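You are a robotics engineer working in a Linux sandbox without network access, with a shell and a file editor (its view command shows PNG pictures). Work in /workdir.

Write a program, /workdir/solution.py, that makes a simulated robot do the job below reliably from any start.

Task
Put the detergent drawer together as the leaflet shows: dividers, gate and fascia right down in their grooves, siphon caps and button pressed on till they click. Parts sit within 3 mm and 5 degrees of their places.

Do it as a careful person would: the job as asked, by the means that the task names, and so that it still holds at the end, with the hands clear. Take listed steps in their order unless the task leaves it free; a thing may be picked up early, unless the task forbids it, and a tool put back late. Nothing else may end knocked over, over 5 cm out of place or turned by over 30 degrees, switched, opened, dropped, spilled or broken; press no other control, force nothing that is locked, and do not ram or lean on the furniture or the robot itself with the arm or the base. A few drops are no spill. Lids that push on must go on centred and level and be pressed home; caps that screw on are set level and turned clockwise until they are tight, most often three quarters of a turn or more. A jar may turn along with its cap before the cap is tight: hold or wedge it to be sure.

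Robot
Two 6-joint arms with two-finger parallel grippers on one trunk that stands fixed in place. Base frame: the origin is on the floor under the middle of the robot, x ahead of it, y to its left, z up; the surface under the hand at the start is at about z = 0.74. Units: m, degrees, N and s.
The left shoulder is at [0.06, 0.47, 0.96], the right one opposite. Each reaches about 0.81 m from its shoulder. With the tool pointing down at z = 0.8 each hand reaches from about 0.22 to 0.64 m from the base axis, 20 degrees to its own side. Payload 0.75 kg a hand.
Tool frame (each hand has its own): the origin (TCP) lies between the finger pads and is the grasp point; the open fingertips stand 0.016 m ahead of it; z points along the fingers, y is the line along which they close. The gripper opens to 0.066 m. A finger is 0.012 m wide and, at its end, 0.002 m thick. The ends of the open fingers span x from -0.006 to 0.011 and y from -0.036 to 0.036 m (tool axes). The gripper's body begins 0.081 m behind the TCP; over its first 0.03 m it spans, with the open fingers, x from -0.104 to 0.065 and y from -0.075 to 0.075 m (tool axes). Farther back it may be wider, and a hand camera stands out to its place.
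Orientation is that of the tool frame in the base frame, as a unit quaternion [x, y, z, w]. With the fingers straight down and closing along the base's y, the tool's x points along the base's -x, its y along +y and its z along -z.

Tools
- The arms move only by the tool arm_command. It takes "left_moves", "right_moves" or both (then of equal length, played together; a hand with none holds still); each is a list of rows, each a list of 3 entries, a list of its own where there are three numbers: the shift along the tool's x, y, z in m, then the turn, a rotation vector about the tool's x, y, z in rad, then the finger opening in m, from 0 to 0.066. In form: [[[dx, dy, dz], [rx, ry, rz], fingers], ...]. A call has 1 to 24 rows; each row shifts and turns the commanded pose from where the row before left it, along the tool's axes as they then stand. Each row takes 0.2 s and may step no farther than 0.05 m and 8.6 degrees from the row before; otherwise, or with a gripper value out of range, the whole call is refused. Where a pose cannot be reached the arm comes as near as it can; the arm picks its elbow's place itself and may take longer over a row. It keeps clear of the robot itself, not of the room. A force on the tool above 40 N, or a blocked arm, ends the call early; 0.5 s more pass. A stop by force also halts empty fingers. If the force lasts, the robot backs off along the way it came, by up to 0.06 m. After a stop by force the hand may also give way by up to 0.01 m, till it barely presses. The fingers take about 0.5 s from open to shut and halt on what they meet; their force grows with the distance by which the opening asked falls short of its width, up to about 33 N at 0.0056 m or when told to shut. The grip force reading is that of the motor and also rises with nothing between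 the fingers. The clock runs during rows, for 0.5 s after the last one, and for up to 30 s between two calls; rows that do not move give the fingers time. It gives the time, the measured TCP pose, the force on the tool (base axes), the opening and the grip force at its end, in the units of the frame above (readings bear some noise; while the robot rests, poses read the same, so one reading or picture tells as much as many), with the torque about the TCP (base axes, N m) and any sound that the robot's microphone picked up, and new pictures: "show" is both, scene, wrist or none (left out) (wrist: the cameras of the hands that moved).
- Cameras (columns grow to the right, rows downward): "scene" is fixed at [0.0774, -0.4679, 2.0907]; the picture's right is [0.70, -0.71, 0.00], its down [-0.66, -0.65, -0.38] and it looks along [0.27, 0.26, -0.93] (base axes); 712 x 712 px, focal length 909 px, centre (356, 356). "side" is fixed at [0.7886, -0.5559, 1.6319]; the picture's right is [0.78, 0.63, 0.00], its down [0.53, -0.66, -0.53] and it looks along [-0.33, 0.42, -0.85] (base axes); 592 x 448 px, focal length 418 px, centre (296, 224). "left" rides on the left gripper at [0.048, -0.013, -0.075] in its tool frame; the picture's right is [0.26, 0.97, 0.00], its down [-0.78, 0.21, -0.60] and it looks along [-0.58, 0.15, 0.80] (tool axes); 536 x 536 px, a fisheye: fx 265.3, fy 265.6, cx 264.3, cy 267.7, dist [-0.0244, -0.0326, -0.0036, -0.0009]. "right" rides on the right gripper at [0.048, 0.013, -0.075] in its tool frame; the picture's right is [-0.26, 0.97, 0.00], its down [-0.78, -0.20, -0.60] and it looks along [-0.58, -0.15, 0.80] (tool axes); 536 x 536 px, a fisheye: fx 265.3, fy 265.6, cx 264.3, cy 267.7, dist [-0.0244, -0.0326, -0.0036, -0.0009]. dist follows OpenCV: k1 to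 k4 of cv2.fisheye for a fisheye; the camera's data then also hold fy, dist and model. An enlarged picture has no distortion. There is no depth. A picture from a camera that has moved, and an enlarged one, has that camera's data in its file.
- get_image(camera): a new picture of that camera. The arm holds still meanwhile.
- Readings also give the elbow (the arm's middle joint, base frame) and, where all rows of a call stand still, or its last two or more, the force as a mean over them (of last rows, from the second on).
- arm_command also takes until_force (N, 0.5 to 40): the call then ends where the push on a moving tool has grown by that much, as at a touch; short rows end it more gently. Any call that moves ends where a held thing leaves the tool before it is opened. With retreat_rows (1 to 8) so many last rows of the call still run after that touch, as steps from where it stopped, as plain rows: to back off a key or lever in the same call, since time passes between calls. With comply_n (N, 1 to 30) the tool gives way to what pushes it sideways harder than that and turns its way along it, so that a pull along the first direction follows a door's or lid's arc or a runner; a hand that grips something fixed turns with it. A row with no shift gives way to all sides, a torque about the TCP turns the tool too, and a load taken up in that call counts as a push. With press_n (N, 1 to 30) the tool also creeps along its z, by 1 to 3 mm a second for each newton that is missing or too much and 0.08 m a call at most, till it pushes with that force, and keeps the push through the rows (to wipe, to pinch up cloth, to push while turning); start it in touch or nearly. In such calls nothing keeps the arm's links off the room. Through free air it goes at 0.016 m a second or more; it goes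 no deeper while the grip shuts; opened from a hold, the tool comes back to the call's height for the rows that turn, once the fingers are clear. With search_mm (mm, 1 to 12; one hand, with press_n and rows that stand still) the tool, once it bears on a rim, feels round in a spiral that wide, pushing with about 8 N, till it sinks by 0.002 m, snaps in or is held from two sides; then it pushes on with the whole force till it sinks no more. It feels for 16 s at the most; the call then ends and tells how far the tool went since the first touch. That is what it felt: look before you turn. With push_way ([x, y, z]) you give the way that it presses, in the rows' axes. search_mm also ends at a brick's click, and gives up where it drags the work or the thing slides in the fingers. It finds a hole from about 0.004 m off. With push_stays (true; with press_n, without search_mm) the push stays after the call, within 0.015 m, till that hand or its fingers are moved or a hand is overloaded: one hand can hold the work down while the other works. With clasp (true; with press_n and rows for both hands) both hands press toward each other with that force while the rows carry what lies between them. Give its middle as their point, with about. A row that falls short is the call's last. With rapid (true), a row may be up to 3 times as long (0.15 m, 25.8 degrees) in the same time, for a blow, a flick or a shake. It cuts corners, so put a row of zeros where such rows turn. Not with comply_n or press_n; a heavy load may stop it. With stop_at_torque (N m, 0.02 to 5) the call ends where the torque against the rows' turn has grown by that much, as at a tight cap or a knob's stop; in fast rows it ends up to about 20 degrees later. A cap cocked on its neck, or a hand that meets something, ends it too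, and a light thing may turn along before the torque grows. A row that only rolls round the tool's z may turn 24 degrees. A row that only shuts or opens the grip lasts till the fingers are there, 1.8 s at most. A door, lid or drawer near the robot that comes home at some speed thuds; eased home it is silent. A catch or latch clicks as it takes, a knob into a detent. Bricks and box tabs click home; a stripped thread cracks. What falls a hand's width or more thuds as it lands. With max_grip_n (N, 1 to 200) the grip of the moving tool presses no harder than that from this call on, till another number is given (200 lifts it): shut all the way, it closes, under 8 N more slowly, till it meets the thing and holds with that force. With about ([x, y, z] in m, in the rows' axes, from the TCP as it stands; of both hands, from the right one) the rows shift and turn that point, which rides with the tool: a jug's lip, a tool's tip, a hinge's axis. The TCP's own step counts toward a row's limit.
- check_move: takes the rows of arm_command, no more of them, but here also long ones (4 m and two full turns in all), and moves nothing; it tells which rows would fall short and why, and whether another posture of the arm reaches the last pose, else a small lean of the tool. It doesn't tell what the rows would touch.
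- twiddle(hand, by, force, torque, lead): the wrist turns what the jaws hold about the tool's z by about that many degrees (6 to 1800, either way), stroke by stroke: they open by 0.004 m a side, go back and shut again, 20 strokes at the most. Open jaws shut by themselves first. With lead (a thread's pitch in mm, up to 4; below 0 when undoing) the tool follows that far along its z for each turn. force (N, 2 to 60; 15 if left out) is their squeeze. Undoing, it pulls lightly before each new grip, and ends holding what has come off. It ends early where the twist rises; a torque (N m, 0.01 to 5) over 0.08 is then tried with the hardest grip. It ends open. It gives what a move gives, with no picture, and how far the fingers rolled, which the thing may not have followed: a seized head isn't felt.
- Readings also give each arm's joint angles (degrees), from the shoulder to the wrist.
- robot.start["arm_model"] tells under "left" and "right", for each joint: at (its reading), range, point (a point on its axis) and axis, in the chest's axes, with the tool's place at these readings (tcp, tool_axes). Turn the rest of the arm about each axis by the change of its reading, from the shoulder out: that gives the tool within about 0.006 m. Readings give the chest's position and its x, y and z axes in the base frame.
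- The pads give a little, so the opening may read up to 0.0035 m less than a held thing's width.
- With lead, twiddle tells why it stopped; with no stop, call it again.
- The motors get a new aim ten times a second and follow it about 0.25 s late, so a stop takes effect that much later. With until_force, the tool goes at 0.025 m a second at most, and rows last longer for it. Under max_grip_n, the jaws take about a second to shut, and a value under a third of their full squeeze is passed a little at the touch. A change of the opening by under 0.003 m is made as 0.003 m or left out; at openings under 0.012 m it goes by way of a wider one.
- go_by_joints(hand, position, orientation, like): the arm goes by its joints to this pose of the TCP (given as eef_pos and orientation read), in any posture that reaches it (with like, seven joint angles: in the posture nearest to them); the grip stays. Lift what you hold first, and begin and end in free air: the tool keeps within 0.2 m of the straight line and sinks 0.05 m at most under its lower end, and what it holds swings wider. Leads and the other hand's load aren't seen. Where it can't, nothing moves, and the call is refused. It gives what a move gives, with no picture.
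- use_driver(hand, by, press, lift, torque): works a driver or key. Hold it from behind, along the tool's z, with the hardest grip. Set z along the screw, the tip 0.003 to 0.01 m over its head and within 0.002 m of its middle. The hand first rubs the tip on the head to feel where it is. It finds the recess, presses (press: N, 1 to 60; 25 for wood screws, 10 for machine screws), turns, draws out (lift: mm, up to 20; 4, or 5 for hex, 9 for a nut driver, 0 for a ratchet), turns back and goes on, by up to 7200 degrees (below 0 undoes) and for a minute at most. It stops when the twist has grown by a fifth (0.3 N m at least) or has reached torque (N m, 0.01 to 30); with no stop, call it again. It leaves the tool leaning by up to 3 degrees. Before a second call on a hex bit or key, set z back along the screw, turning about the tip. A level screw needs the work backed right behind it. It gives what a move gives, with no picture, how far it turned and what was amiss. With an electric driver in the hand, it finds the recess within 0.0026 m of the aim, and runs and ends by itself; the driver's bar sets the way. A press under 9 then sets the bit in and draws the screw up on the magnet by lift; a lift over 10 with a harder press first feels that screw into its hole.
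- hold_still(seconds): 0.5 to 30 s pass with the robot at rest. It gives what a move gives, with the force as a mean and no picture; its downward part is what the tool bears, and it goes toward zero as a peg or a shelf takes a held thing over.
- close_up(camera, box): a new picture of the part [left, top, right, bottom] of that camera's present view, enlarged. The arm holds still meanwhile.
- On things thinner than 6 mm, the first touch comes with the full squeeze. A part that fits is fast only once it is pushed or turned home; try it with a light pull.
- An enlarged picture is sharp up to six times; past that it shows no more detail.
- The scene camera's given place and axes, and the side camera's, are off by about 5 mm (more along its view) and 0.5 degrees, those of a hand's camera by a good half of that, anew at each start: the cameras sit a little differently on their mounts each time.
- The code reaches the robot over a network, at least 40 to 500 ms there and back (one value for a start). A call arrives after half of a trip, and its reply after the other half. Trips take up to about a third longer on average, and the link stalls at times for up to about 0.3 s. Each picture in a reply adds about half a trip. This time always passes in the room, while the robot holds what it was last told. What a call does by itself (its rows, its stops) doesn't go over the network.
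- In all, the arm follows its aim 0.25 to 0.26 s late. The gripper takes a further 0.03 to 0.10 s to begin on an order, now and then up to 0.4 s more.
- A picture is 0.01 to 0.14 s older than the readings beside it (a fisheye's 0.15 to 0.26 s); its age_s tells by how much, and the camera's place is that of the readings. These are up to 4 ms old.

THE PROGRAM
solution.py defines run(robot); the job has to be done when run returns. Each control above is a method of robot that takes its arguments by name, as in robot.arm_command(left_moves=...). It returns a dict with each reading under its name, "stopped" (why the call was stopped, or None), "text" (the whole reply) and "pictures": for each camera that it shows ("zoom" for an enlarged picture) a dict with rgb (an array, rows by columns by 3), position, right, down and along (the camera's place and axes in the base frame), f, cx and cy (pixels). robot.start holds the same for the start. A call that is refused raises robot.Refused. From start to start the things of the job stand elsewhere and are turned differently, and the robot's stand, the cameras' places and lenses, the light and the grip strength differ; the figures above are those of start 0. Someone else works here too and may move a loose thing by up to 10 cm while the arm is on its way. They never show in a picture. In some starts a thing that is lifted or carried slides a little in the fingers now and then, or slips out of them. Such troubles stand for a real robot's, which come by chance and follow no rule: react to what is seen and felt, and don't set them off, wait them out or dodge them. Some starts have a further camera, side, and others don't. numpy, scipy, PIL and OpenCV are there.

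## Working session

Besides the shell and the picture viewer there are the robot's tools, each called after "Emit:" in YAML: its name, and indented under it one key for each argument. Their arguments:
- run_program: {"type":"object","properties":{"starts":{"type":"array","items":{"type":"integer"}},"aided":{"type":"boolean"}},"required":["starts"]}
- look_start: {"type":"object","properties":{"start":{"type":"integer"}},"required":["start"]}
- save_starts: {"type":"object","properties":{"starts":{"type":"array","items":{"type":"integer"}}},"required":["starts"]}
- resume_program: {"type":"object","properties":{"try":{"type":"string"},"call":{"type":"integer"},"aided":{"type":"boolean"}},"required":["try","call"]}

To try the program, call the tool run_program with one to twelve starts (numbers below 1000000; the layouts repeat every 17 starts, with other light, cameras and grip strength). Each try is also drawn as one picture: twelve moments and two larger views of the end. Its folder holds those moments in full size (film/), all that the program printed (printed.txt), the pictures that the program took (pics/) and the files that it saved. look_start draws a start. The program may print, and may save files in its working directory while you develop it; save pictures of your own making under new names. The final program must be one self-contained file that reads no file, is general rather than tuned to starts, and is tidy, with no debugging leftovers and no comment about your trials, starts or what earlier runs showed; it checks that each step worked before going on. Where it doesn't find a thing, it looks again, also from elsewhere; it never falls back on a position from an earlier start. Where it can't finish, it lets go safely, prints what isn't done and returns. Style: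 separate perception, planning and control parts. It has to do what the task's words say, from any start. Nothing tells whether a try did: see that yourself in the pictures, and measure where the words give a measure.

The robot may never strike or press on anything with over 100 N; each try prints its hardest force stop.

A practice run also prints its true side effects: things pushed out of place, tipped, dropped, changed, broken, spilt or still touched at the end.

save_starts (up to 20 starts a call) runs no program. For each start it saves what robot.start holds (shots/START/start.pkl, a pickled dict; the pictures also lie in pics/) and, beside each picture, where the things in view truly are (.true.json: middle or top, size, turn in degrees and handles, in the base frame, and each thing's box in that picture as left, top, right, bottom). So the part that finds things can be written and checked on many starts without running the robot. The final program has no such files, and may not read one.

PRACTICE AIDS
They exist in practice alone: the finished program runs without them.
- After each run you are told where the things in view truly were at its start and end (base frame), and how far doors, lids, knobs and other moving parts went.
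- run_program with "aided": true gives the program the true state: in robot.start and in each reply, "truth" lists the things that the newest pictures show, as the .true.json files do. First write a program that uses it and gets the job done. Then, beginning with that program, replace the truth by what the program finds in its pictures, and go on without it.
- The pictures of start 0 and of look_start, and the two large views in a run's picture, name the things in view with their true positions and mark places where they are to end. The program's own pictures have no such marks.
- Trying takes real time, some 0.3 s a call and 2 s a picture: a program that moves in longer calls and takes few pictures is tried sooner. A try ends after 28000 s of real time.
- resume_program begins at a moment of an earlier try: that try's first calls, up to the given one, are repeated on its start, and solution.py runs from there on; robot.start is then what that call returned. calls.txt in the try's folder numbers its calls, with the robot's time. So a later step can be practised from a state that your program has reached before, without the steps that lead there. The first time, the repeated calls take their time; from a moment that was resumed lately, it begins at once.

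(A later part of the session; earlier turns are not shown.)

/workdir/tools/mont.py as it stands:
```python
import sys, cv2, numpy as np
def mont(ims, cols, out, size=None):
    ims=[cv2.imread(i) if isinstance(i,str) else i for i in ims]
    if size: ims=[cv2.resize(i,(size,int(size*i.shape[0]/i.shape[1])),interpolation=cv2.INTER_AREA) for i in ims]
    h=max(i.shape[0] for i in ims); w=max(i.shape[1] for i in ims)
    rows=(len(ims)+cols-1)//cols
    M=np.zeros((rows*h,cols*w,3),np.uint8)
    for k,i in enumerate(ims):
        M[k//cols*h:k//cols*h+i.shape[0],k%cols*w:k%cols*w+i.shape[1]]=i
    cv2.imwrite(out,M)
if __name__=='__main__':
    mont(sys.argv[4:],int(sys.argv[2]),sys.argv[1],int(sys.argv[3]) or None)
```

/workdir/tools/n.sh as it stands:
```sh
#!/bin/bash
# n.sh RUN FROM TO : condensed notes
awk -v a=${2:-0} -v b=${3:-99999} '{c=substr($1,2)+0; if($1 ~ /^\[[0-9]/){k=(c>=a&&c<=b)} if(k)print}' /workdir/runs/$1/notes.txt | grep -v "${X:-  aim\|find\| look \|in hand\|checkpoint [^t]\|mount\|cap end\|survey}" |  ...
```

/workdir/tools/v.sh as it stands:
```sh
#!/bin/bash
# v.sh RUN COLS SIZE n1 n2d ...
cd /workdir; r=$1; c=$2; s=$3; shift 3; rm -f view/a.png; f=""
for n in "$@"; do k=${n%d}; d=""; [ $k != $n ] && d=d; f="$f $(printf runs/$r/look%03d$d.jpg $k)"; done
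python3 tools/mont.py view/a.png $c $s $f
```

```bash
cd /workdir && tools/v.sh 053_start140 3 640 120 121 123 130 137 138 && X=zzzz W=170 tools/n.sh 053_start140 424 470 | head -30
```

```text
[424 893s] look 119 [-0.01 0.22 0.4 0.07 0.03 0. ] drawe:0.59 sipho:0.68 cover:0.72 gate:0.58 butto:0.57 long :0.33
[424 893s] off seat button 0.57 [ 0.17 -0.17 0.41] 0.431
[424 893s] checkpoint done button
[424 893s] next fascia -1.8 -1.7 best -1.4
[428 908s] look 120 [-1.05 -0.92 0.23 0.13 -0.01 0.21] divid:0.64 fasci:0.51
[428 908s] take fascia left -1.93 lean 16.0 [-6. 5.03 69.97] 0.012 0.013
[431 913s] look 121 [ 0.35 0.74 -0.38 0.35 -0.1 -0.03] divid:0.57 fasci:0.44
[432 916s] aim [ 0.2 0.46 0.09 0.14 0.18 -0.08] [ 1.4 -0.5 2.6]
[433 916s] look 122 [ 0.18 -0.43 -0.02 -0.2 -0.12 -0.01] divid:0.63 fasci:0.43
[434 918s] aim [-0.07 -0.32 -0.59 -0.06 -0.14 -0.07] [ 0.6 -0.2 2. ]
[435 919s] gripped [-0.05 -0.43 0.28] 0.011
[438 922s] in hand [0. 0. 0. 0. 0. 0.]
[438 922s] look 123 [-0.18 -0.18 -0.27 -0.16 0.02 0.02] divid:0.63 fasci:0.43
[439 927s] checkpoint hover
[441 927s] in hand [0. 0. 0. 0. 0. 0.]
[441 927s] look 124 [ 0.77 -0.14 0.09 -0.24 0.03 -0.01] drawe:0.66 divid:0.73 cover:0.59 gate:0.58 long :0.24 fasci:0.57 short:0.08
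[441 927s] rel [-4.2 -5.28 30.71 -2.35 -5.73 41.1 ] 29.2
[441 927s] try 1 [ 0. -63. 0.] False
[442 932s] aim [-0.25 -0.65 0.65 0.03 0.08 -0.02] [-6.1 5.8 -0.3]
[444 932s] look 125 [ 0.02 -0.2 0.07 -0.02 0.13 0.03] drawe:0.68 divid:0.73 cover:0.57 gate:0.62 long :0.26 fasci:0.58 short:0.04
[444 932s] rel [-6.18 -6.08 6.64 -5.07 -6.42 15.85] 1.9
[445 936s] aim [-0.68 0.67 0.11 -0.09 0.23 -0.11] [-6.2 5.4 -0.4]
[446 938s] aim [ 0.94 0.69 0.63 0.06 -0.12 0.1 ] [-6.2 6. -0.3]
[447 940s] aim [ 0.64 0.2 0.13 0.07 -0.12 0.1 ] [-5.9 5.6 -1.8]
[449 940s] look 126 [-0.19 -0.19 -0.18 -0. -0.01 0.02] drawe:0.65 divid:0.72 cover:0.53 gate:0.60 long :0.27 fasci:0.57 short:0.04
[449 940s] rel [-3.31 -4.12 2.97 -1.89 -4.44 11.86] 0.9
[452 944s] in hand [0. 0. 0. 0. 0. 0.]
[452 944s] look 127 [ 0.42 0.1 -0.07 0.01 -0.11 -0.03] drawe:0.58 divid:0.74 cover:0.54 gate:0.62 long :0.31 fasci:0.55 short:0.03
[452 944s] rel [ 0.84 4.22 -12.67 1.52 3.9 -3.72] 7.9
[457 960s] look 128 [-0.16 0.15 -0.05 -0.4 0.11 -0.46] drawe:0.67 sipho:0.47 divid:0.75 cover:0.78 gate:0.53 butto:0.59 long :0.31 fasci:0.33
```

```bash
cd /workdir && cat src/45_survey.py
```

```text
# ======================================================================================
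# Perception: finding the things on the table
# ======================================================================================

class Thing(Body):
    """One of the things of the job, and where it is believed to be."""

    def __init__(self, name, T):
        self.name, self.kind = name, KINDS[name]
        super().__init__(self.kind.solids, Frame(T))
        self.seated, self.may_seat, self.astray, self.certainty, self.score = False, True, False, 0.0, 0.0
        self.grip = self.as_gripped = None

    @property
    def held(self):
        return self.grip is not None

    def between_pads(self, T):
        """A pose in the tool's frame, made square and centred as the shut pads make it."""
        T = turned(T, exp_rot(np.cross(T[:3, :3] @ self.grip[:3, 1], Y)), PADS)
        return shifted(T, -Y * apply(T @ self.grip, PADS)[1])

    def pose(self):
        return self.frame.world()

    def middle(self):
        return apply(self.pose(), self.kind.centre)

    def corners(self):
        return apply(self.pose(), self.kind.corners)

    def attach(self, parent, T):
        self.frame.parent, self.frame.T = parent, T.copy()

    def loosen(self, shift, tilt, lift, turn):
        """Lets fits move it about its middle: mm sideways, degrees of tilt, mm up, degrees round z."""
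        self.loosen_about(pose(self.middle()), (shift, shift, lift, tilt, tilt, turn))

    def loosen_about(self, pivot, spread):
        """Lets fits move it, by so many mm and degrees, along and about the axes of a pose."""
        self.frame.expect(np.ones(6))
        R, arm = pivot[:3, :3].T @ self.pose()[:3, :3], apply(inverse(self.pose()), pivot[:3, 3])
        at_pivot = np.block([[R, R @ np.cross(np.eye(3), arm).T], [np.zeros((3, 3)), R]])
        self.frame.information = at_pivot.T @ np.diag((np.array(spread) * MM_DEG) ** -2.0) @ at_pivot

    def lies(self):
        return self.frame.parent is None and abs(self.pose()[2, 2]) < 0.8

    def sprawls(self):
        """Whether it is a wide part that lies or has fallen on the drawer, and so may rest on other things."""
        return self.frame.parent is None and (self.lies() and self.kind.radius > 0.03 or self.astray or self.name == "cover")

    def lay_on(self, things, eye):
        """Raises a sprawling part, toward the eye, out of the floors of these things; lays it flat if it nearly is so."""
        if self.sprawls():
            T, floors = self.pose(), [Body(thing.solids[:1], thing.frame) for thing in things if thing.name in FURNITURE[:3]]
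            flat = turned(T, level(T), self.middle())
            flat = shifted(flat, Z * sunk(self.kind, flat, floors))
            rest = flat if (np.array(gap(T, flat)) < (0.005, 4)).all() else shifted(T, Z * max(sunk(self.kind, T, floors), 0))
            self.frame.T = in_sight_line(rest, self.kind, self.middle(), eye)

    def square_up(self):
        """A round thing that lies is rolled, in the mind only, till its y is level."""
        if self.kind.turns > 4 and self.lies():
            self.frame.T = self.frame.T @ pose(rotation=rot(Z, heading(self.pose()[2, :2])))


def slabs(things):
    """The boards among these things, without the holders on them."""
    return [Body(thing.solids[:1], thing.frame) for thing in things if thing.kind.tone == "wood"]


def bearers(things):
    """Those of these things on which a part may come to lie."""
    return [thing for thing in things if not thing.held and thing.name != "leaflet"]


def ground(supports, points):
    """Height of the table, or of these bodies on it, under each point."""
    eye = np.r_[points[:, :2].mean(0), 100.0]
    rays = unit(points - eye)
    return np.maximum(eye[2] + cast(supports, eye, rays)[0] * rays[:, 2], TABLE)


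def sunk(kind, T, supports):
    """How far a thing at this pose must rise to be clear of the table and the supports."""
    points = apply(T, kind.skin)
    return (ground(supports, points) - points[:, 2]).max()


def in_sight_line(T, kind, point, eye):
    """T moved on the level till the eye sees the thing's middle where it sees the point."""
    middle = apply(T, kind.centre)
    return shifted(T, eye + (point - eye) * (middle - eye)[2] / (point - eye)[2] - middle)


def come_to_rest(kind, T, supports, bias=0.0):
    """T set down on the table and the supports; it tips if its middle, moved by a bias, is over an edge of theirs.

    A plate that stands tips only along its length.
    """
    points, middle = apply(T, kind.skin), apply(T, kind.centre) + bias
    floor = ground(supports, points)
    if np.ptp(floor) > MM:
        planes = ConvexHull(np.c_[points[:, :2] - middle[:2], floor - points[:, 2]], qhull_options="QJ").equations
        planes = planes[(planes[:, 2] > 0.6) & (np.abs(planes[:, :2] @ T[:2, :3] @ kind.thin) < 0.08)]
        if len(planes):
            normal = planes[np.argmin(-planes[:, 3] / planes[:, 2]), :3]
            T = turned(T, exp_rot(np.cross(Z, normal)), middle)
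    return shifted(T, Z * sunk(kind, T, supports))


def let_down(kind, T, supports, eye):
    """T slid along the line of sight to the lowest place at which it is about clear of the supports."""
    sight, core = apply(T, kind.centre) - eye, kind.centre + 0.95 * (kind.skin - kind.centre)
    for rise in np.arange(-0.036, 0.04, 0.002):
        P = shifted(T, sight * rise / sight[2])
        points = apply(P, core)
        if np.percentile(ground(supports, points) - points[:, 2], 99.5) < 0.002:
            break
    return P


class Chart:
    """A view laid flat on the table, with a map of where it shows each tone."""

    LOW, HIGH, CELL = np.array([0.1, -0.75]), np.array([0.95, 0.65]), 0.001
    WOOD = np.float32([1, 0.83, 0.64])

    def __init__(self, view):
        self.view, self.eye = view, view.frame.world()[:3, 3]
        x, y = np.meshgrid(*(np.arange(a, b, self.CELL) for a, b in zip(self.LOW, self.HIGH)), copy=False)
        pixels, self.seen = np.empty(x.shape + (2,), np.float32), np.empty(x.shape, bool)
        for row in range(len(x)):
            points = np.c_[x[row], y[row], np.full_like(x[row], TABLE + BOARD)]
            pixels[row] = view.project(points)
            self.seen[row] = view.contains(pixels[row]) & (apply(inverse(view.frame.world()), points)[:, 2] > 0.02)
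        r, g, b = np.moveaxis(self._balanced(view.sample(pixels) + 6, self.seen & (x > 0.3)), -1, 0)
        warm = self.seen & (b < 0.8 * r) & (g < 0.95 * r) & (b > 0.4 * r)
        wood = self.WOOD[2]
        blue, green = ramp(b / r, 1.2, 1.45), ramp(g / np.maximum(r, b), 1.06, 1.2)
        pale = ramp(b / r / wood, 1.1, 1.25) * (1 - blue) * (1 - green)
        table = self._table(warm & (pale < 0.5), x, y)
        light = np.log(g / np.median(g[table]))
        self.light = light
        maps = {"blue": blue, "green": green, "orange": ramp(r / g, 1.35, 1.65) * ramp(r / b * wood, 1.7, 2.1),
                "white": pale * ramp(light, -0.6, 0.1), "grey": pale * (1 - ramp(light, 0.5, 0.8)),
                "yellow": ramp(g / b * wood, 1.4, 1.7) * ramp(g / r, 0.7, 0.75)}
        for tone, values in maps.items():
            values *= table if tone in ("white", "grey") else self.seen
        self.maps = {**maps, "any": np.maximum(maps["white"], maps["blue"])}

    def _balanced(self, colours, region):
        """Takes out the camera's colour cast, by the table's colour."""
        shares = colours[region][::20] / colours[region][::20, :1]
        shares = shares[(shares[:, 1] < 1) & (shares[:, 2] < 0.93 * shares[:, 1])]
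        return colours * (np.clip(self.WOOD / np.median(shares, 0), 0.78, 1.25) if len(shares) else 1)

    def _table(self, wooden, x, y):
        """The cells of the table top; notes the line x = edge[0] + edge[1] * y of its near edge."""
        wooden = cv2.morphologyEx(wooden.astype(np.uint8), cv2.MORPH_OPEN, np.ones((15, 15), np.uint8))
        outlines = cv2.findContours(wooden, cv2.RETR_EXTERNAL, cv2.CHAIN_APPROX_SIMPLE)[0]
        self.edge = np.array([self.LOW[0], 0.0])
        if not outlines:
            return self.seen
        outline = max(outlines, key=cv2.contourArea)
        table = cv2.drawContours(np.zeros(wooden.shape, np.uint8), [outline], 0, 1, -1)
        rows = np.flatnonzero(table.any(1))[::10]
        line = stats.siegelslopes(x[rows, table[rows].argmax(1)], y[rows, 0])
        if abs(line.slope) < 0.1:
            self.edge = np.array([line.intercept, line.slope])
        cv2.fillConvexPoly(table, cv2.convexHull(outline), 1)
        return (table > 0) & self.seen & (x > self.edge[0] + self.edge[1] * y + 0.004)

    def cells(self, points):
        """Where points show on the chart, as column and row."""
        share = (TABLE + BOARD - self.eye[2]) / np.minimum(points[:, 2:] - self.eye[2], -0.02)
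        return (self.eye[:2] + share * (points[:, :2] - self.eye[:2]) - self.LOW) / self.CELL

    def point(self, cell, height):
        flat = np.r_[self.LOW + np.asarray(cell) * self.CELL, TABLE + BOARD]
        return self.eye + (flat - self.eye) * (height - self.eye[2]) / (flat[2] - self.eye[2])

    def strike_out(self, body, margin=4, tones=None):
        corners = apply(body.frame.world(), np.concatenate([solid.corners for solid in body.solids]))
        hull = cv2.convexHull(np.round(self.cells(corners)).astype(np.int32))
        for values in map(self.maps.get, tones or self.maps):
            cv2.fillConvexPoly(values, hull, 0.0)
            cv2.polylines(values, [hull], True, 0.0, 2 * margin)

    def blobs(self, tone, least, count=4):
        """The cells of the largest patches of a tone."""
        mask = cv2.morphologyEx((self.maps[tone] > 0.5).astype(np.uint8), cv2.MORPH_CLOSE, np.ones((5, 5), np.uint8))
        _, labels, sizes, _ = cv2.connectedComponentsWithStats(mask)
        order = 1 + np.argsort(-sizes[1:, cv2.CC_STAT_AREA])[:count]
        return [np.argwhere(labels == k)[:, ::-1] for k in order if sizes[k, cv2.CC_STAT_AREA] >= least]

    def cloth(self):
        """A body that surely holds the yellow cloth, if there is one."""
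        for cells in self.blobs("yellow", 8000, 1):
            outline = cv2.approxPolyDP(cv2.convexHull(cells.astype(np.int32)), 4, True)[:, 0]
            rim = [self.point(cell, TABLE + 0.015) for cell in outline]
            middle = np.mean(rim, 0)
            corners = [p + Z * h for p in rim for h in (-0.015, 0.02)] + [(p + middle) / 2 + Z * 0.07 for p in rim]
            return Body([Solid(np.array(corners) / MM, "other")], Frame(np.eye(4)))

    def board_guesses(self, kind, count):
        """Flat poses at which the board's outline runs along a step up in brightness."""
        step = 3
        light = cv2.resize(self.light, None, fx=1 / step, fy=1 / step, interpolation=cv2.INTER_AREA)
        side = int(norm(light.shape))
        a, b = np.round(kind.corners.max(0)[:2] / self.CELL / step).astype(int)
        found = []
        for yaw in np.arange(0, 180, 1.5):
            warp = cv2.getRotationMatrix2D((light.shape[1] / 2, light.shape[0] / 2), yaw, 1)
            warp[:, 2] += (side - np.array(light.shape[::-1])) / 2
            upright = cv2.warpAffine(light, warp, (side, side))
            quality = 0
            for axis, half, length in ((1, a, (1, 2 * b)), (0, b, (2 * a, 1))):
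                rise = np.roll(upright, -1, axis) - np.roll(upright, 1, axis)
                for sense in (1, -1):
                    quality = quality + np.roll(cv2.blur(np.clip(sense * rise / 0.25, -0.3, 1), length), sense * half, axis)
            for _ in range(2):
                _, best, _, at = cv2.minMaxLoc(quality)
                cv2.circle(quality, at, int(a), 0.0, -1)
                cell = cv2.invertAffineTransform(warp) @ np.r_[at, 1] * step + (step - 1) / 2
                found.append((best / 4, flat_pose(*self.point(cell, TABLE + BOARD)[:2], TABLE, yaw)))
        return self._distinct(kind, sorted(found, key=lambda guess: -guess[0]), count)

    def leaflet_guesses(self):
        """Poses that put the leaflet's foot on a side of the largest white patch."""
        found = []
        for cells in self.blobs("white", 20000, 1):
            hull = cv2.approxPolyDP(cv2.convexHull(cells.astype(np.int32)), 6, True)[:, 0]
            hull = np.array([self.point(cell, TABLE) for cell in hull])
            for a, b in zip(hull, np.roll(hull, -1, 0)):
                inward = unit(np.cross(Z, b - a))
                inward *= np.sign(inward @ (hull.mean(0) - a))
                if norm(b - a) > 0.15 and inward[0] > 0.5:
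                    for foot in (a + 0.21 * unit(b - a), b - 0.21 * unit(b - a)):
                        found.append(pose(foot + 0.096 * inward, np.c_[np.cross(inward, Z), inward, Z]))
        return found

    def guesses(self, kind, boards, count):
        """Resting poses whose outline best matches the map of the thing's tone."""
        step = 1 if kind.radius < 0.05 else 2
        values = cv2.resize(self.maps[kind.tone], None, fx=1 / step, fy=1 / step, interpolation=cv2.INTER_AREA)
        half = int(1.25 * kind.radius / self.CELL / step) + 6
        values = cv2.copyMakeBorder(values, 2 * half, 2 * half, 2 * half, 2 * half, cv2.BORDER_CONSTANT)
        found = []
        for cells in self.blobs(kind.tone, 1500 * kind.radius):
            low, high = cells.min(0) // step, cells.max(0) // step + 1
            window = values[low[1] + half:high[1] + 3 * half, low[0] + half:high[0] + 3 * half]
            spot = self.point(cells.mean(0), TABLE + BOARD)
            floor = ground(boards, spot[None])[0]
            for rest in kind.rests:
                span = 360 / (kind.turns if rest[2, 2] > 0.5 else 1)
                for yaw in np.arange(0, span, min(0.25 / kind.radius, 10)):
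                    T = kind.resting(rot(Z, yaw) @ rest, *spot[:2], floor)
                    middle = apply(T, kind.centre)
                    template = self._template(kind, T, self.cells(middle[None])[0], step, half)
                    _, best, _, at = cv2.minMaxLoc(cv2.matchTemplate(window, template, cv2.TM_CCORR))
                    there = self.point((low + at) * step + (step - 1) / 2, middle[2])
                    found.append((best, shifted(T, there - middle)))
        return self._distinct(kind, sorted(found, key=lambda guess: -guess[0]), count)

    def _laid_flat(self, points, along):
        """The cells at which points on edges show, and which of eight ways across the edge each one is."""
        cells = self.cells(points)
        x, y = (self.cells(points + MM * along) - cells).T
        return cells, np.round(np.arctan2(x, -y) * 8 / np.pi).astype(int) % 8

    def _strange_edges(self, known, middle, half, step):
        """Maps round a cell, one for each of eight ways, of the edges that the known things do not account for."""
        def around(values):
            warp = np.c_[np.eye(2), half * step + step // 2 - middle]
            return cv2.warpAffine(np.float32(values), warp, ((2 * half + 1) * step,) * 2)

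        maps = edge_maps(around(self.light)[..., None], 0.05) * cv2.dilate(around(self.maps["any"]), np.ones((7, 7)))
        for edges in lay_out([self.view], known, (), 3, 0):
            T = edges.body.frame.world()
            cells, ways = self._laid_flat(apply(T, edges.points), edges.along @ T[:3, :3].T)
            for cell, way, near in zip(np.tile(cells - middle + half * step + step // 2, (3, 1)), np.tile(ways, 3), np.repeat((-1, 0, 1), len(ways))):
                cv2.circle(maps[(way + near) % 8], np.round(cell).astype(int).tolist(), 2, 0.0, -1)
        maps = ndimage.maximum_filter(maps, (1, step, step))[:, step // 2::step, step // 2::step]
        return ndimage.gaussian_filter(maps, (0, 0.7, 0.7))

    def stray_guesses(self, name, known, count):
        """Poses on the drawer, or leaning in it, at which a wide part's edges run along strange ones."""
        kind, drawer, step, span = KINDS[name], known[0], 3, 45
        spot, half = drawer.middle() + 0.02 * Z, span + int(kind.radius / self.CELL / step) + 12
        middle = self.cells(spot[None])[0]
        maps = self._strange_edges([thing for thing in known if not thing.held], middle, half, step) - 0.15
        lengthwise, found = rot(Z, -heading(kind.long)), []
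        for sector, pitch, roll in itertools.product(range(0, 180, 30), (0, -12, 12), range(0, 360, 15)):
            R = rot(Z, sector) @ rot(Y, pitch) @ rot(X, roll) @ lengthwise
            T = pose(spot - R @ kind.centre, R)
            edges = Edges(self.view, Thing(name, T), (), 0.007 * self.view.f / norm(spot - self.eye), 4)
            for yaw in np.arange(-13.5, 15, 3) if len(edges.points) else ():
                P = turned(T, rot(Z, yaw), spot)
                cells, ways = self._laid_flat(apply(P, edges.points), edges.along @ P[:3, :3].T)
                corners = np.clip(np.round((cells - middle) / step).astype(int) + half - span, 0, 2 * (half - span))
                total = sum(weight * maps[way, y:y + 2 * span + 1, x:x + 2 * span + 1]
                            for (x, y), way, weight in zip(corners, ways, np.float32(edges.weight)))
                _, best, _, at = cv2.minMaxLoc(total)
                found.append((best, shifted(P, self.point(middle + (np.array(at) - span) * step, spot[2]) - spot)))
        found.sort(key=lambda guess: -guess[0])
        note("strays", name, np.array([q for q, _ in found[:200:20]]))  #DEV
        return self._distinct(kind, found, count)

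    def _template(self, kind, T, centre, step, half):
        """Rewards the tone within the thing's outline, most on its top, and none of it around."""
        whole, top = np.zeros((2, 2 * half + 1, 2 * half + 1), np.uint8)
        summit = apply(T, kind.corners)[:, 2].max()
        for solid in kind.solids:
            corners = apply(T, solid.corners)
            for mask, points in ((whole, corners), (top, corners[corners[:, 2] > summit - 0.013])):
                if len(points):
                    cells = (self.cells(points) - centre) / step + half
                    cv2.fillConvexPoly(mask, cv2.convexHull(np.round(cells * 8).astype(np.int32)), 1, shift=3)
        around = cv2.dilate(whole, np.ones((7, 7), np.uint8)) - whole
        return sum(weight * mask / max(mask.sum(), 1)
                   for weight, mask in ((0.5, whole), (0.5, top), (-1.0, around))).astype(np.float32)

    @staticmethod
    def _distinct(kind, ranked, count):
        kept = []
        for quality, T in ranked:
            if len(kept) == count or quality < max(0.12, 0.6 * ranked[0][0]):
                break
            if all(gap(T, other)[1] > 25 or gap(T, other)[0] > 0.6 * kind.radius for other in kept):
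                kept.append(T)
        return kept


def orange_patch(view, button, others):
    """Rays on a grid round the button, which of them show orange, and which are believed to meet the button.

    Under glare the patch is only a little redder than a board.
    """
    eye, spots = view.frame.world()[:3, 3], np.linspace(-1.7, 1.7, 45) * button.kind.radius
    grid = np.array(box(spots, spots, (0,)))[:, :2] * view.f / norm(button.middle() - eye)
    pixels = view.project(button.middle()) + grid
    pixels = pixels[view.contains(pixels)]
    if not len(pixels):
        return np.empty((0, 3)), np.empty(0, bool), np.empty(0, bool)
    rays = view.rays(pixels)
    _, tones, _, owner, _ = cast([button, *others, *view.blockers], eye, rays)
    colours, orange = view.sample(pixels), np.full(len(pixels), TONE["orange"])
    redness, on_board = colours[:, 0] / (colours[:, 1] + 1), tones == TONE["wood"]
    redder = redness > 1.045 * (np.median(redness[on_board]) if on_board.sum() > 50 else 1)
    return rays, redder & (tone_match(orange, colours) > 0.4), owner == 0


def likeness(view, button, others):
    """How well the button's outline matches the orange patch: shared area over joint area."""
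    _, patch, outline = orange_patch(view, button, others)
    return (patch & outline).sum() / max((patch | outline).sum(), 1)


def on_patch(view, button, guesses, others):
    """The guesses, slid so that the button's outline is centred on the orange patch; those that this moves."""
    moved = []
    for T in guesses:
        button.frame.T = T
        rays, patch, outline = orange_patch(view, button, others)
        if min(patch.sum(), outline.sum()) > 20:
            drop = button.middle()[2] - view.frame.world()[2, 3]
            seen, believed = (ray * drop / min(ray[2], -0.1) for ray in (rays[patch].mean(0), rays[outline].mean(0)))
            moved += [shifted(T, seen - believed)] * bool(norm(seen - believed) > 0.0015)
    return moved


def best_fit(view, thing, guesses, others, reach=0.006, riders=()):
    """Tries the thing at each guess and leaves it at the best; tells that one's score."""
    best, bodies = (-np.inf, 0.0, thing.frame.T), [thing, *riders]
    for T in guesses + (on_patch(view, thing, guesses, others) if thing.name == "button" else []):
        thing.frame.T = T
        if thing.name in FURNITURE:
            thing.loosen(15, 0.05, 0.05, 5)
        else:
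            thing.loosen(*((8, 6, 2, 8) if thing.sprawls() else (8, 3, 1, 8)))
        outcome = fit([view], bodies, [thing.frame], others, max(reach, 0.006 * thing.sprawls()))
        merit = sum(map(outcome.merit, bodies))
        if thing.name == "button":
            merit += 40 * likeness(view, thing, others) - 3 * wobbles(thing, others)
        elif wobbles(thing, others):
            merit -= 0.25 * outcome.amount(thing)
        if merit > best[0] + 0.5:
            best = (merit, outcome.score(thing), thing.frame.T)
    thing.frame.T = best[2]
    return best[1]


def holders(name, things):
    """The poses in which the boards can keep such a part standing."""
    board, places = HOLDERS.get(name, (None, ()))
    return [thing.pose() @ flat_pose(*np.array(place) * MM, 90) for thing in things if thing.name == board for place in places]


def wobbles(thing, others):
    """Whether a part that cannot stand by itself does so outside the holders."""
    apart = [norm((T - thing.pose())[:2, 3]) for T in holders(thing.name, others)]
    return thing.name in HOLDERS and not thing.lies() and min(apart, default=1) > 0.015


def rivals(thing, others, eye):
    """Poses of a loose part that look much like its present one: level or tipped, end for end, rolled over."""
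    kind, T, middle = thing.kind, thing.pose(), thing.middle()
    pivot = middle if thing.lies() else apply(T, kind.top)
    poses = [T] if thing.certainty > 0.01 else [T, turned(T, rot(Z, 180), pivot)]
    supports = [] if thing.astray else [slabs(others)]
    if thing.name == "button":
        poses += [turned(T, rot(Z, yaw) @ rest @ T[:3, :3].T, middle) for rest in kind.rests for yaw in range(0, 360, 24)]
    if thing.sprawls():
        poses += [turned(P, rot(P[:3, 2], 180), middle) for P in poses]
        supports.insert(0, [other for other in bearers(others) if other is not thing])
    found = [T @ flip for flip in kind.flips[1:] if thing.sprawls() and np.abs(T[2, :3]).max() < 0.995]
    for under, P, bias in itertools.product(supports, poses, 0.3 * kind.radius * np.array([0 * X, X, -X, Y, -Y])):
        P = in_sight_line(come_to_rest(kind, turned(P, level(P), middle), under, bias), kind, middle, eye)
        found += [P] * all((np.array(gap(P @ twin, other)) > (0.007, 8)).any() for other in found for twin in kind.twins)
    return found


def evenness(view, T, height):
    """The darkest of a cap's end face as a share of its brightest; None if the view hides it."""
    scale = view.f / norm(apply(T, Z * height * MM) - view.frame.world()[:3, 3])
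    shifts = np.array(box(*[np.linspace(-1.5, 1.5, 13)] * 2, (0,)))[:, None, :2] * MM * scale
    face = np.array(lathe([(radius, height) for radius in (1.5, 3, 4, 4.6, 5.2, 5.8)])) * MM
    pixels = view.project(apply(T, face)) + shifts
    colours = view.sample(pixels)
    green = (tone_match(np.full(len(colours), TONE["green"]), colours[:, -24:]).mean(1) > 0.75) & view.contains(pixels).all(1)
    dark, bright = np.percentile(colours[..., 1] + 1, (8, 92), axis=1)
    return (dark / bright)[green].max() if green.sum() > 20 else None


def tell_ends(view, cap, outcome):
    """Weighs which end of a loose cap is the open one, if the view shows the face of either."""
    T, eye = cap.pose(), view.frame.world()[:3, 3]
    holed, whole = (0.58, 0.82) if cap.lies() else (0.25, 0.55)
    for height, outward in ((0, -1), (40, 1)):
        sight = eye - apply(T, Z * height * MM)
        facing = outward * unit(sight) @ T[:3, 2]
        weight = ramp(facing, 0.3, 0.5) * ramp(facing * view.f / norm(sight) * MM, 0, 2) ** 2
        outlined = outcome.score(cap, lambda edges: edges.outline * (np.abs(edges.points[:, 2] - height * MM) < 0.002)
                                 * (norm(edges.points[:, :2], axis=1) > 0.006))
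        ratio = evenness(view, T, height) if weight > 0.5 * cap.certainty and outlined > 0.3 else None
        if ratio is not None:
            cap.certainty += outward * (2 * ramp(ratio, holed, whole) - 1) * weight
            note("cap end", height, round(ratio, 2), round(facing, 2), round(outlined, 2), round(weight, 2), round(cap.certainty, 2))  #DEV
    if cap.certainty < 0:
        cap.frame.T, cap.certainty = cap.frame.T @ END_FOR_END, -cap.certainty
        if cap.held:
            cap.grip, cap.as_gripped, cap.may_seat = END_FOR_END @ cap.grip, cap.as_gripped @ END_FOR_END, False
        cap.square_up()


def own_score(view, thing, known):
    """A thing's score without those of its edges that the known things would show anyway."""
    theirs = cKDTree(np.vstack([edges.pixels for edges in lay_out([view], known, (), 2, 0)]))
    near = 0.002 * view.f / norm(thing.middle() - view.frame.world()[:3, 3])
    outcome = Fit(lay_out([view], [thing], known, 7, 0.001), [thing.frame], np.eye(6))
    return outcome.score(thing, lambda edges: theirs.query(edges.pixels)[0] > near)


def likeliest(name, view, guesses, known, astray=False):
    """The thing at the best of these guesses, or at a pose that looks much like that one and fits better."""
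    thing = Thing(name, np.eye(4))
    thing.astray = astray
    if guesses:
        best_fit(view, thing, guesses, known, 0.012 if name in FURNITURE else 0.005)
        T, board = thing.pose(), thing.kind.tone == "wood"
        turns = (0, 90, 180, 270) if board else (0,) if name == "leaflet" else (0, 180)
        twins = [turned(T, rot(Z, turn), thing.middle()) for turn in turns]
        if name not in FURNITURE:
            twins = [T] + rivals(thing, known, view.frame.world()[:3, 3])
        thing.score = best_fit(view, thing, twins, known, 0.012 if board else 0.004)
        thing.lay_on(known, view.frame.world()[:3, 3])
    note("find", name, round(thing.score, 2), thing.middle(), thing.pose()[2, :3])  #DEV
    return thing


def find(name, view, chart, known, before):
    """The thing of that name which the view shows beside the known ones, or None; it may be where it was before."""
    kind, boards = KINDS[name], slabs(known)
    if name == "leaflet":
        guesses = chart.leaflet_guesses()
    elif kind.tone == "wood":
        guesses = chart.board_guesses(kind, 3)
    elif name == "drawer":
        guesses = [shifted(T, Z * (TABLE - T[2, 3])) for T in chart.guesses(kind, boards, 4)]
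    else:
        guesses = [come_to_rest(kind, T, boards) for T in chart.guesses(kind, boards, 4)]
    if name in ("short divider", "gate"):
        guesses += holders(name, known)
    guesses += [thing.pose() for thing in before if thing.name == name and name in FURNITURE]
    guesses = [T for T in guesses if all(norm(apply(T, kind.centre) - t.middle()) > 0.3 * kind.radius
                                         for t in known if t.kind.tone != "wood" or kind.tone == "wood")]
    thing = likeliest(name, view, guesses, known)
    if name not in FURNITURE and kind.radius > 0.06 and thing.score < 0.45:
        strays = [let_down(kind, T @ flip, bearers(known), chart.eye) for T in chart.stray_guesses(name, known, 5) for flip in kind.flips]
        stray = likeliest(name, view, strays, known, astray=True)
        note("own", round(own_score(view, thing, known), 2), round(own_score(view, stray, known), 2))  #DEV
        thing = stray if own_score(view, stray, known) > max(own_score(view, thing, known), 0.33) else thing
    return thing if thing.score > (0.1 if name in FURNITURE[1:] else 0.27) else None


def find_all(names, view, chart, known, before=()):
    """Adds what it finds to the known things; of rivals for a place the clearer one gets it, or the one that had it."""
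    def claim(thing):
        return thing.score + 0.25 * any(t.name == thing.name and norm(t.middle() - thing.middle()) < 0.012 for t in before)

    for _, group in itertools.groupby(names, lambda name: KINDS[name].tone):
        wanted = list(group)
        while wanted:
            found = [find(name, view, chart, known, before) for name in dict.fromkeys(wanted)]
            wanted = [name for name in wanted if any(thing and thing.name == name for thing in found)]
            fresh = []
            for thing in sorted(filter(None, found), key=claim, reverse=True):
                if all(norm(thing.middle() - t.middle()) > thing.kind.radius + t.kind.radius for t in fresh):
                    fresh.append(thing)
                    wanted.remove(thing.name)
                    if thing.kind.tone != "wood":
                        chart.strike_out(thing, 15 if thing.name == "leaflet" else 4)
            known += fresh


def level(T):
    """The smallest turn that makes one of T's axes upright."""
    axis = T[:3, np.argmax(np.abs(T[2, :3]))]
    across = np.cross(axis * np.sign(axis[2]), Z)
    return exp_rot(unit(across) * np.arcsin(min(norm(across), 1.0)))
```

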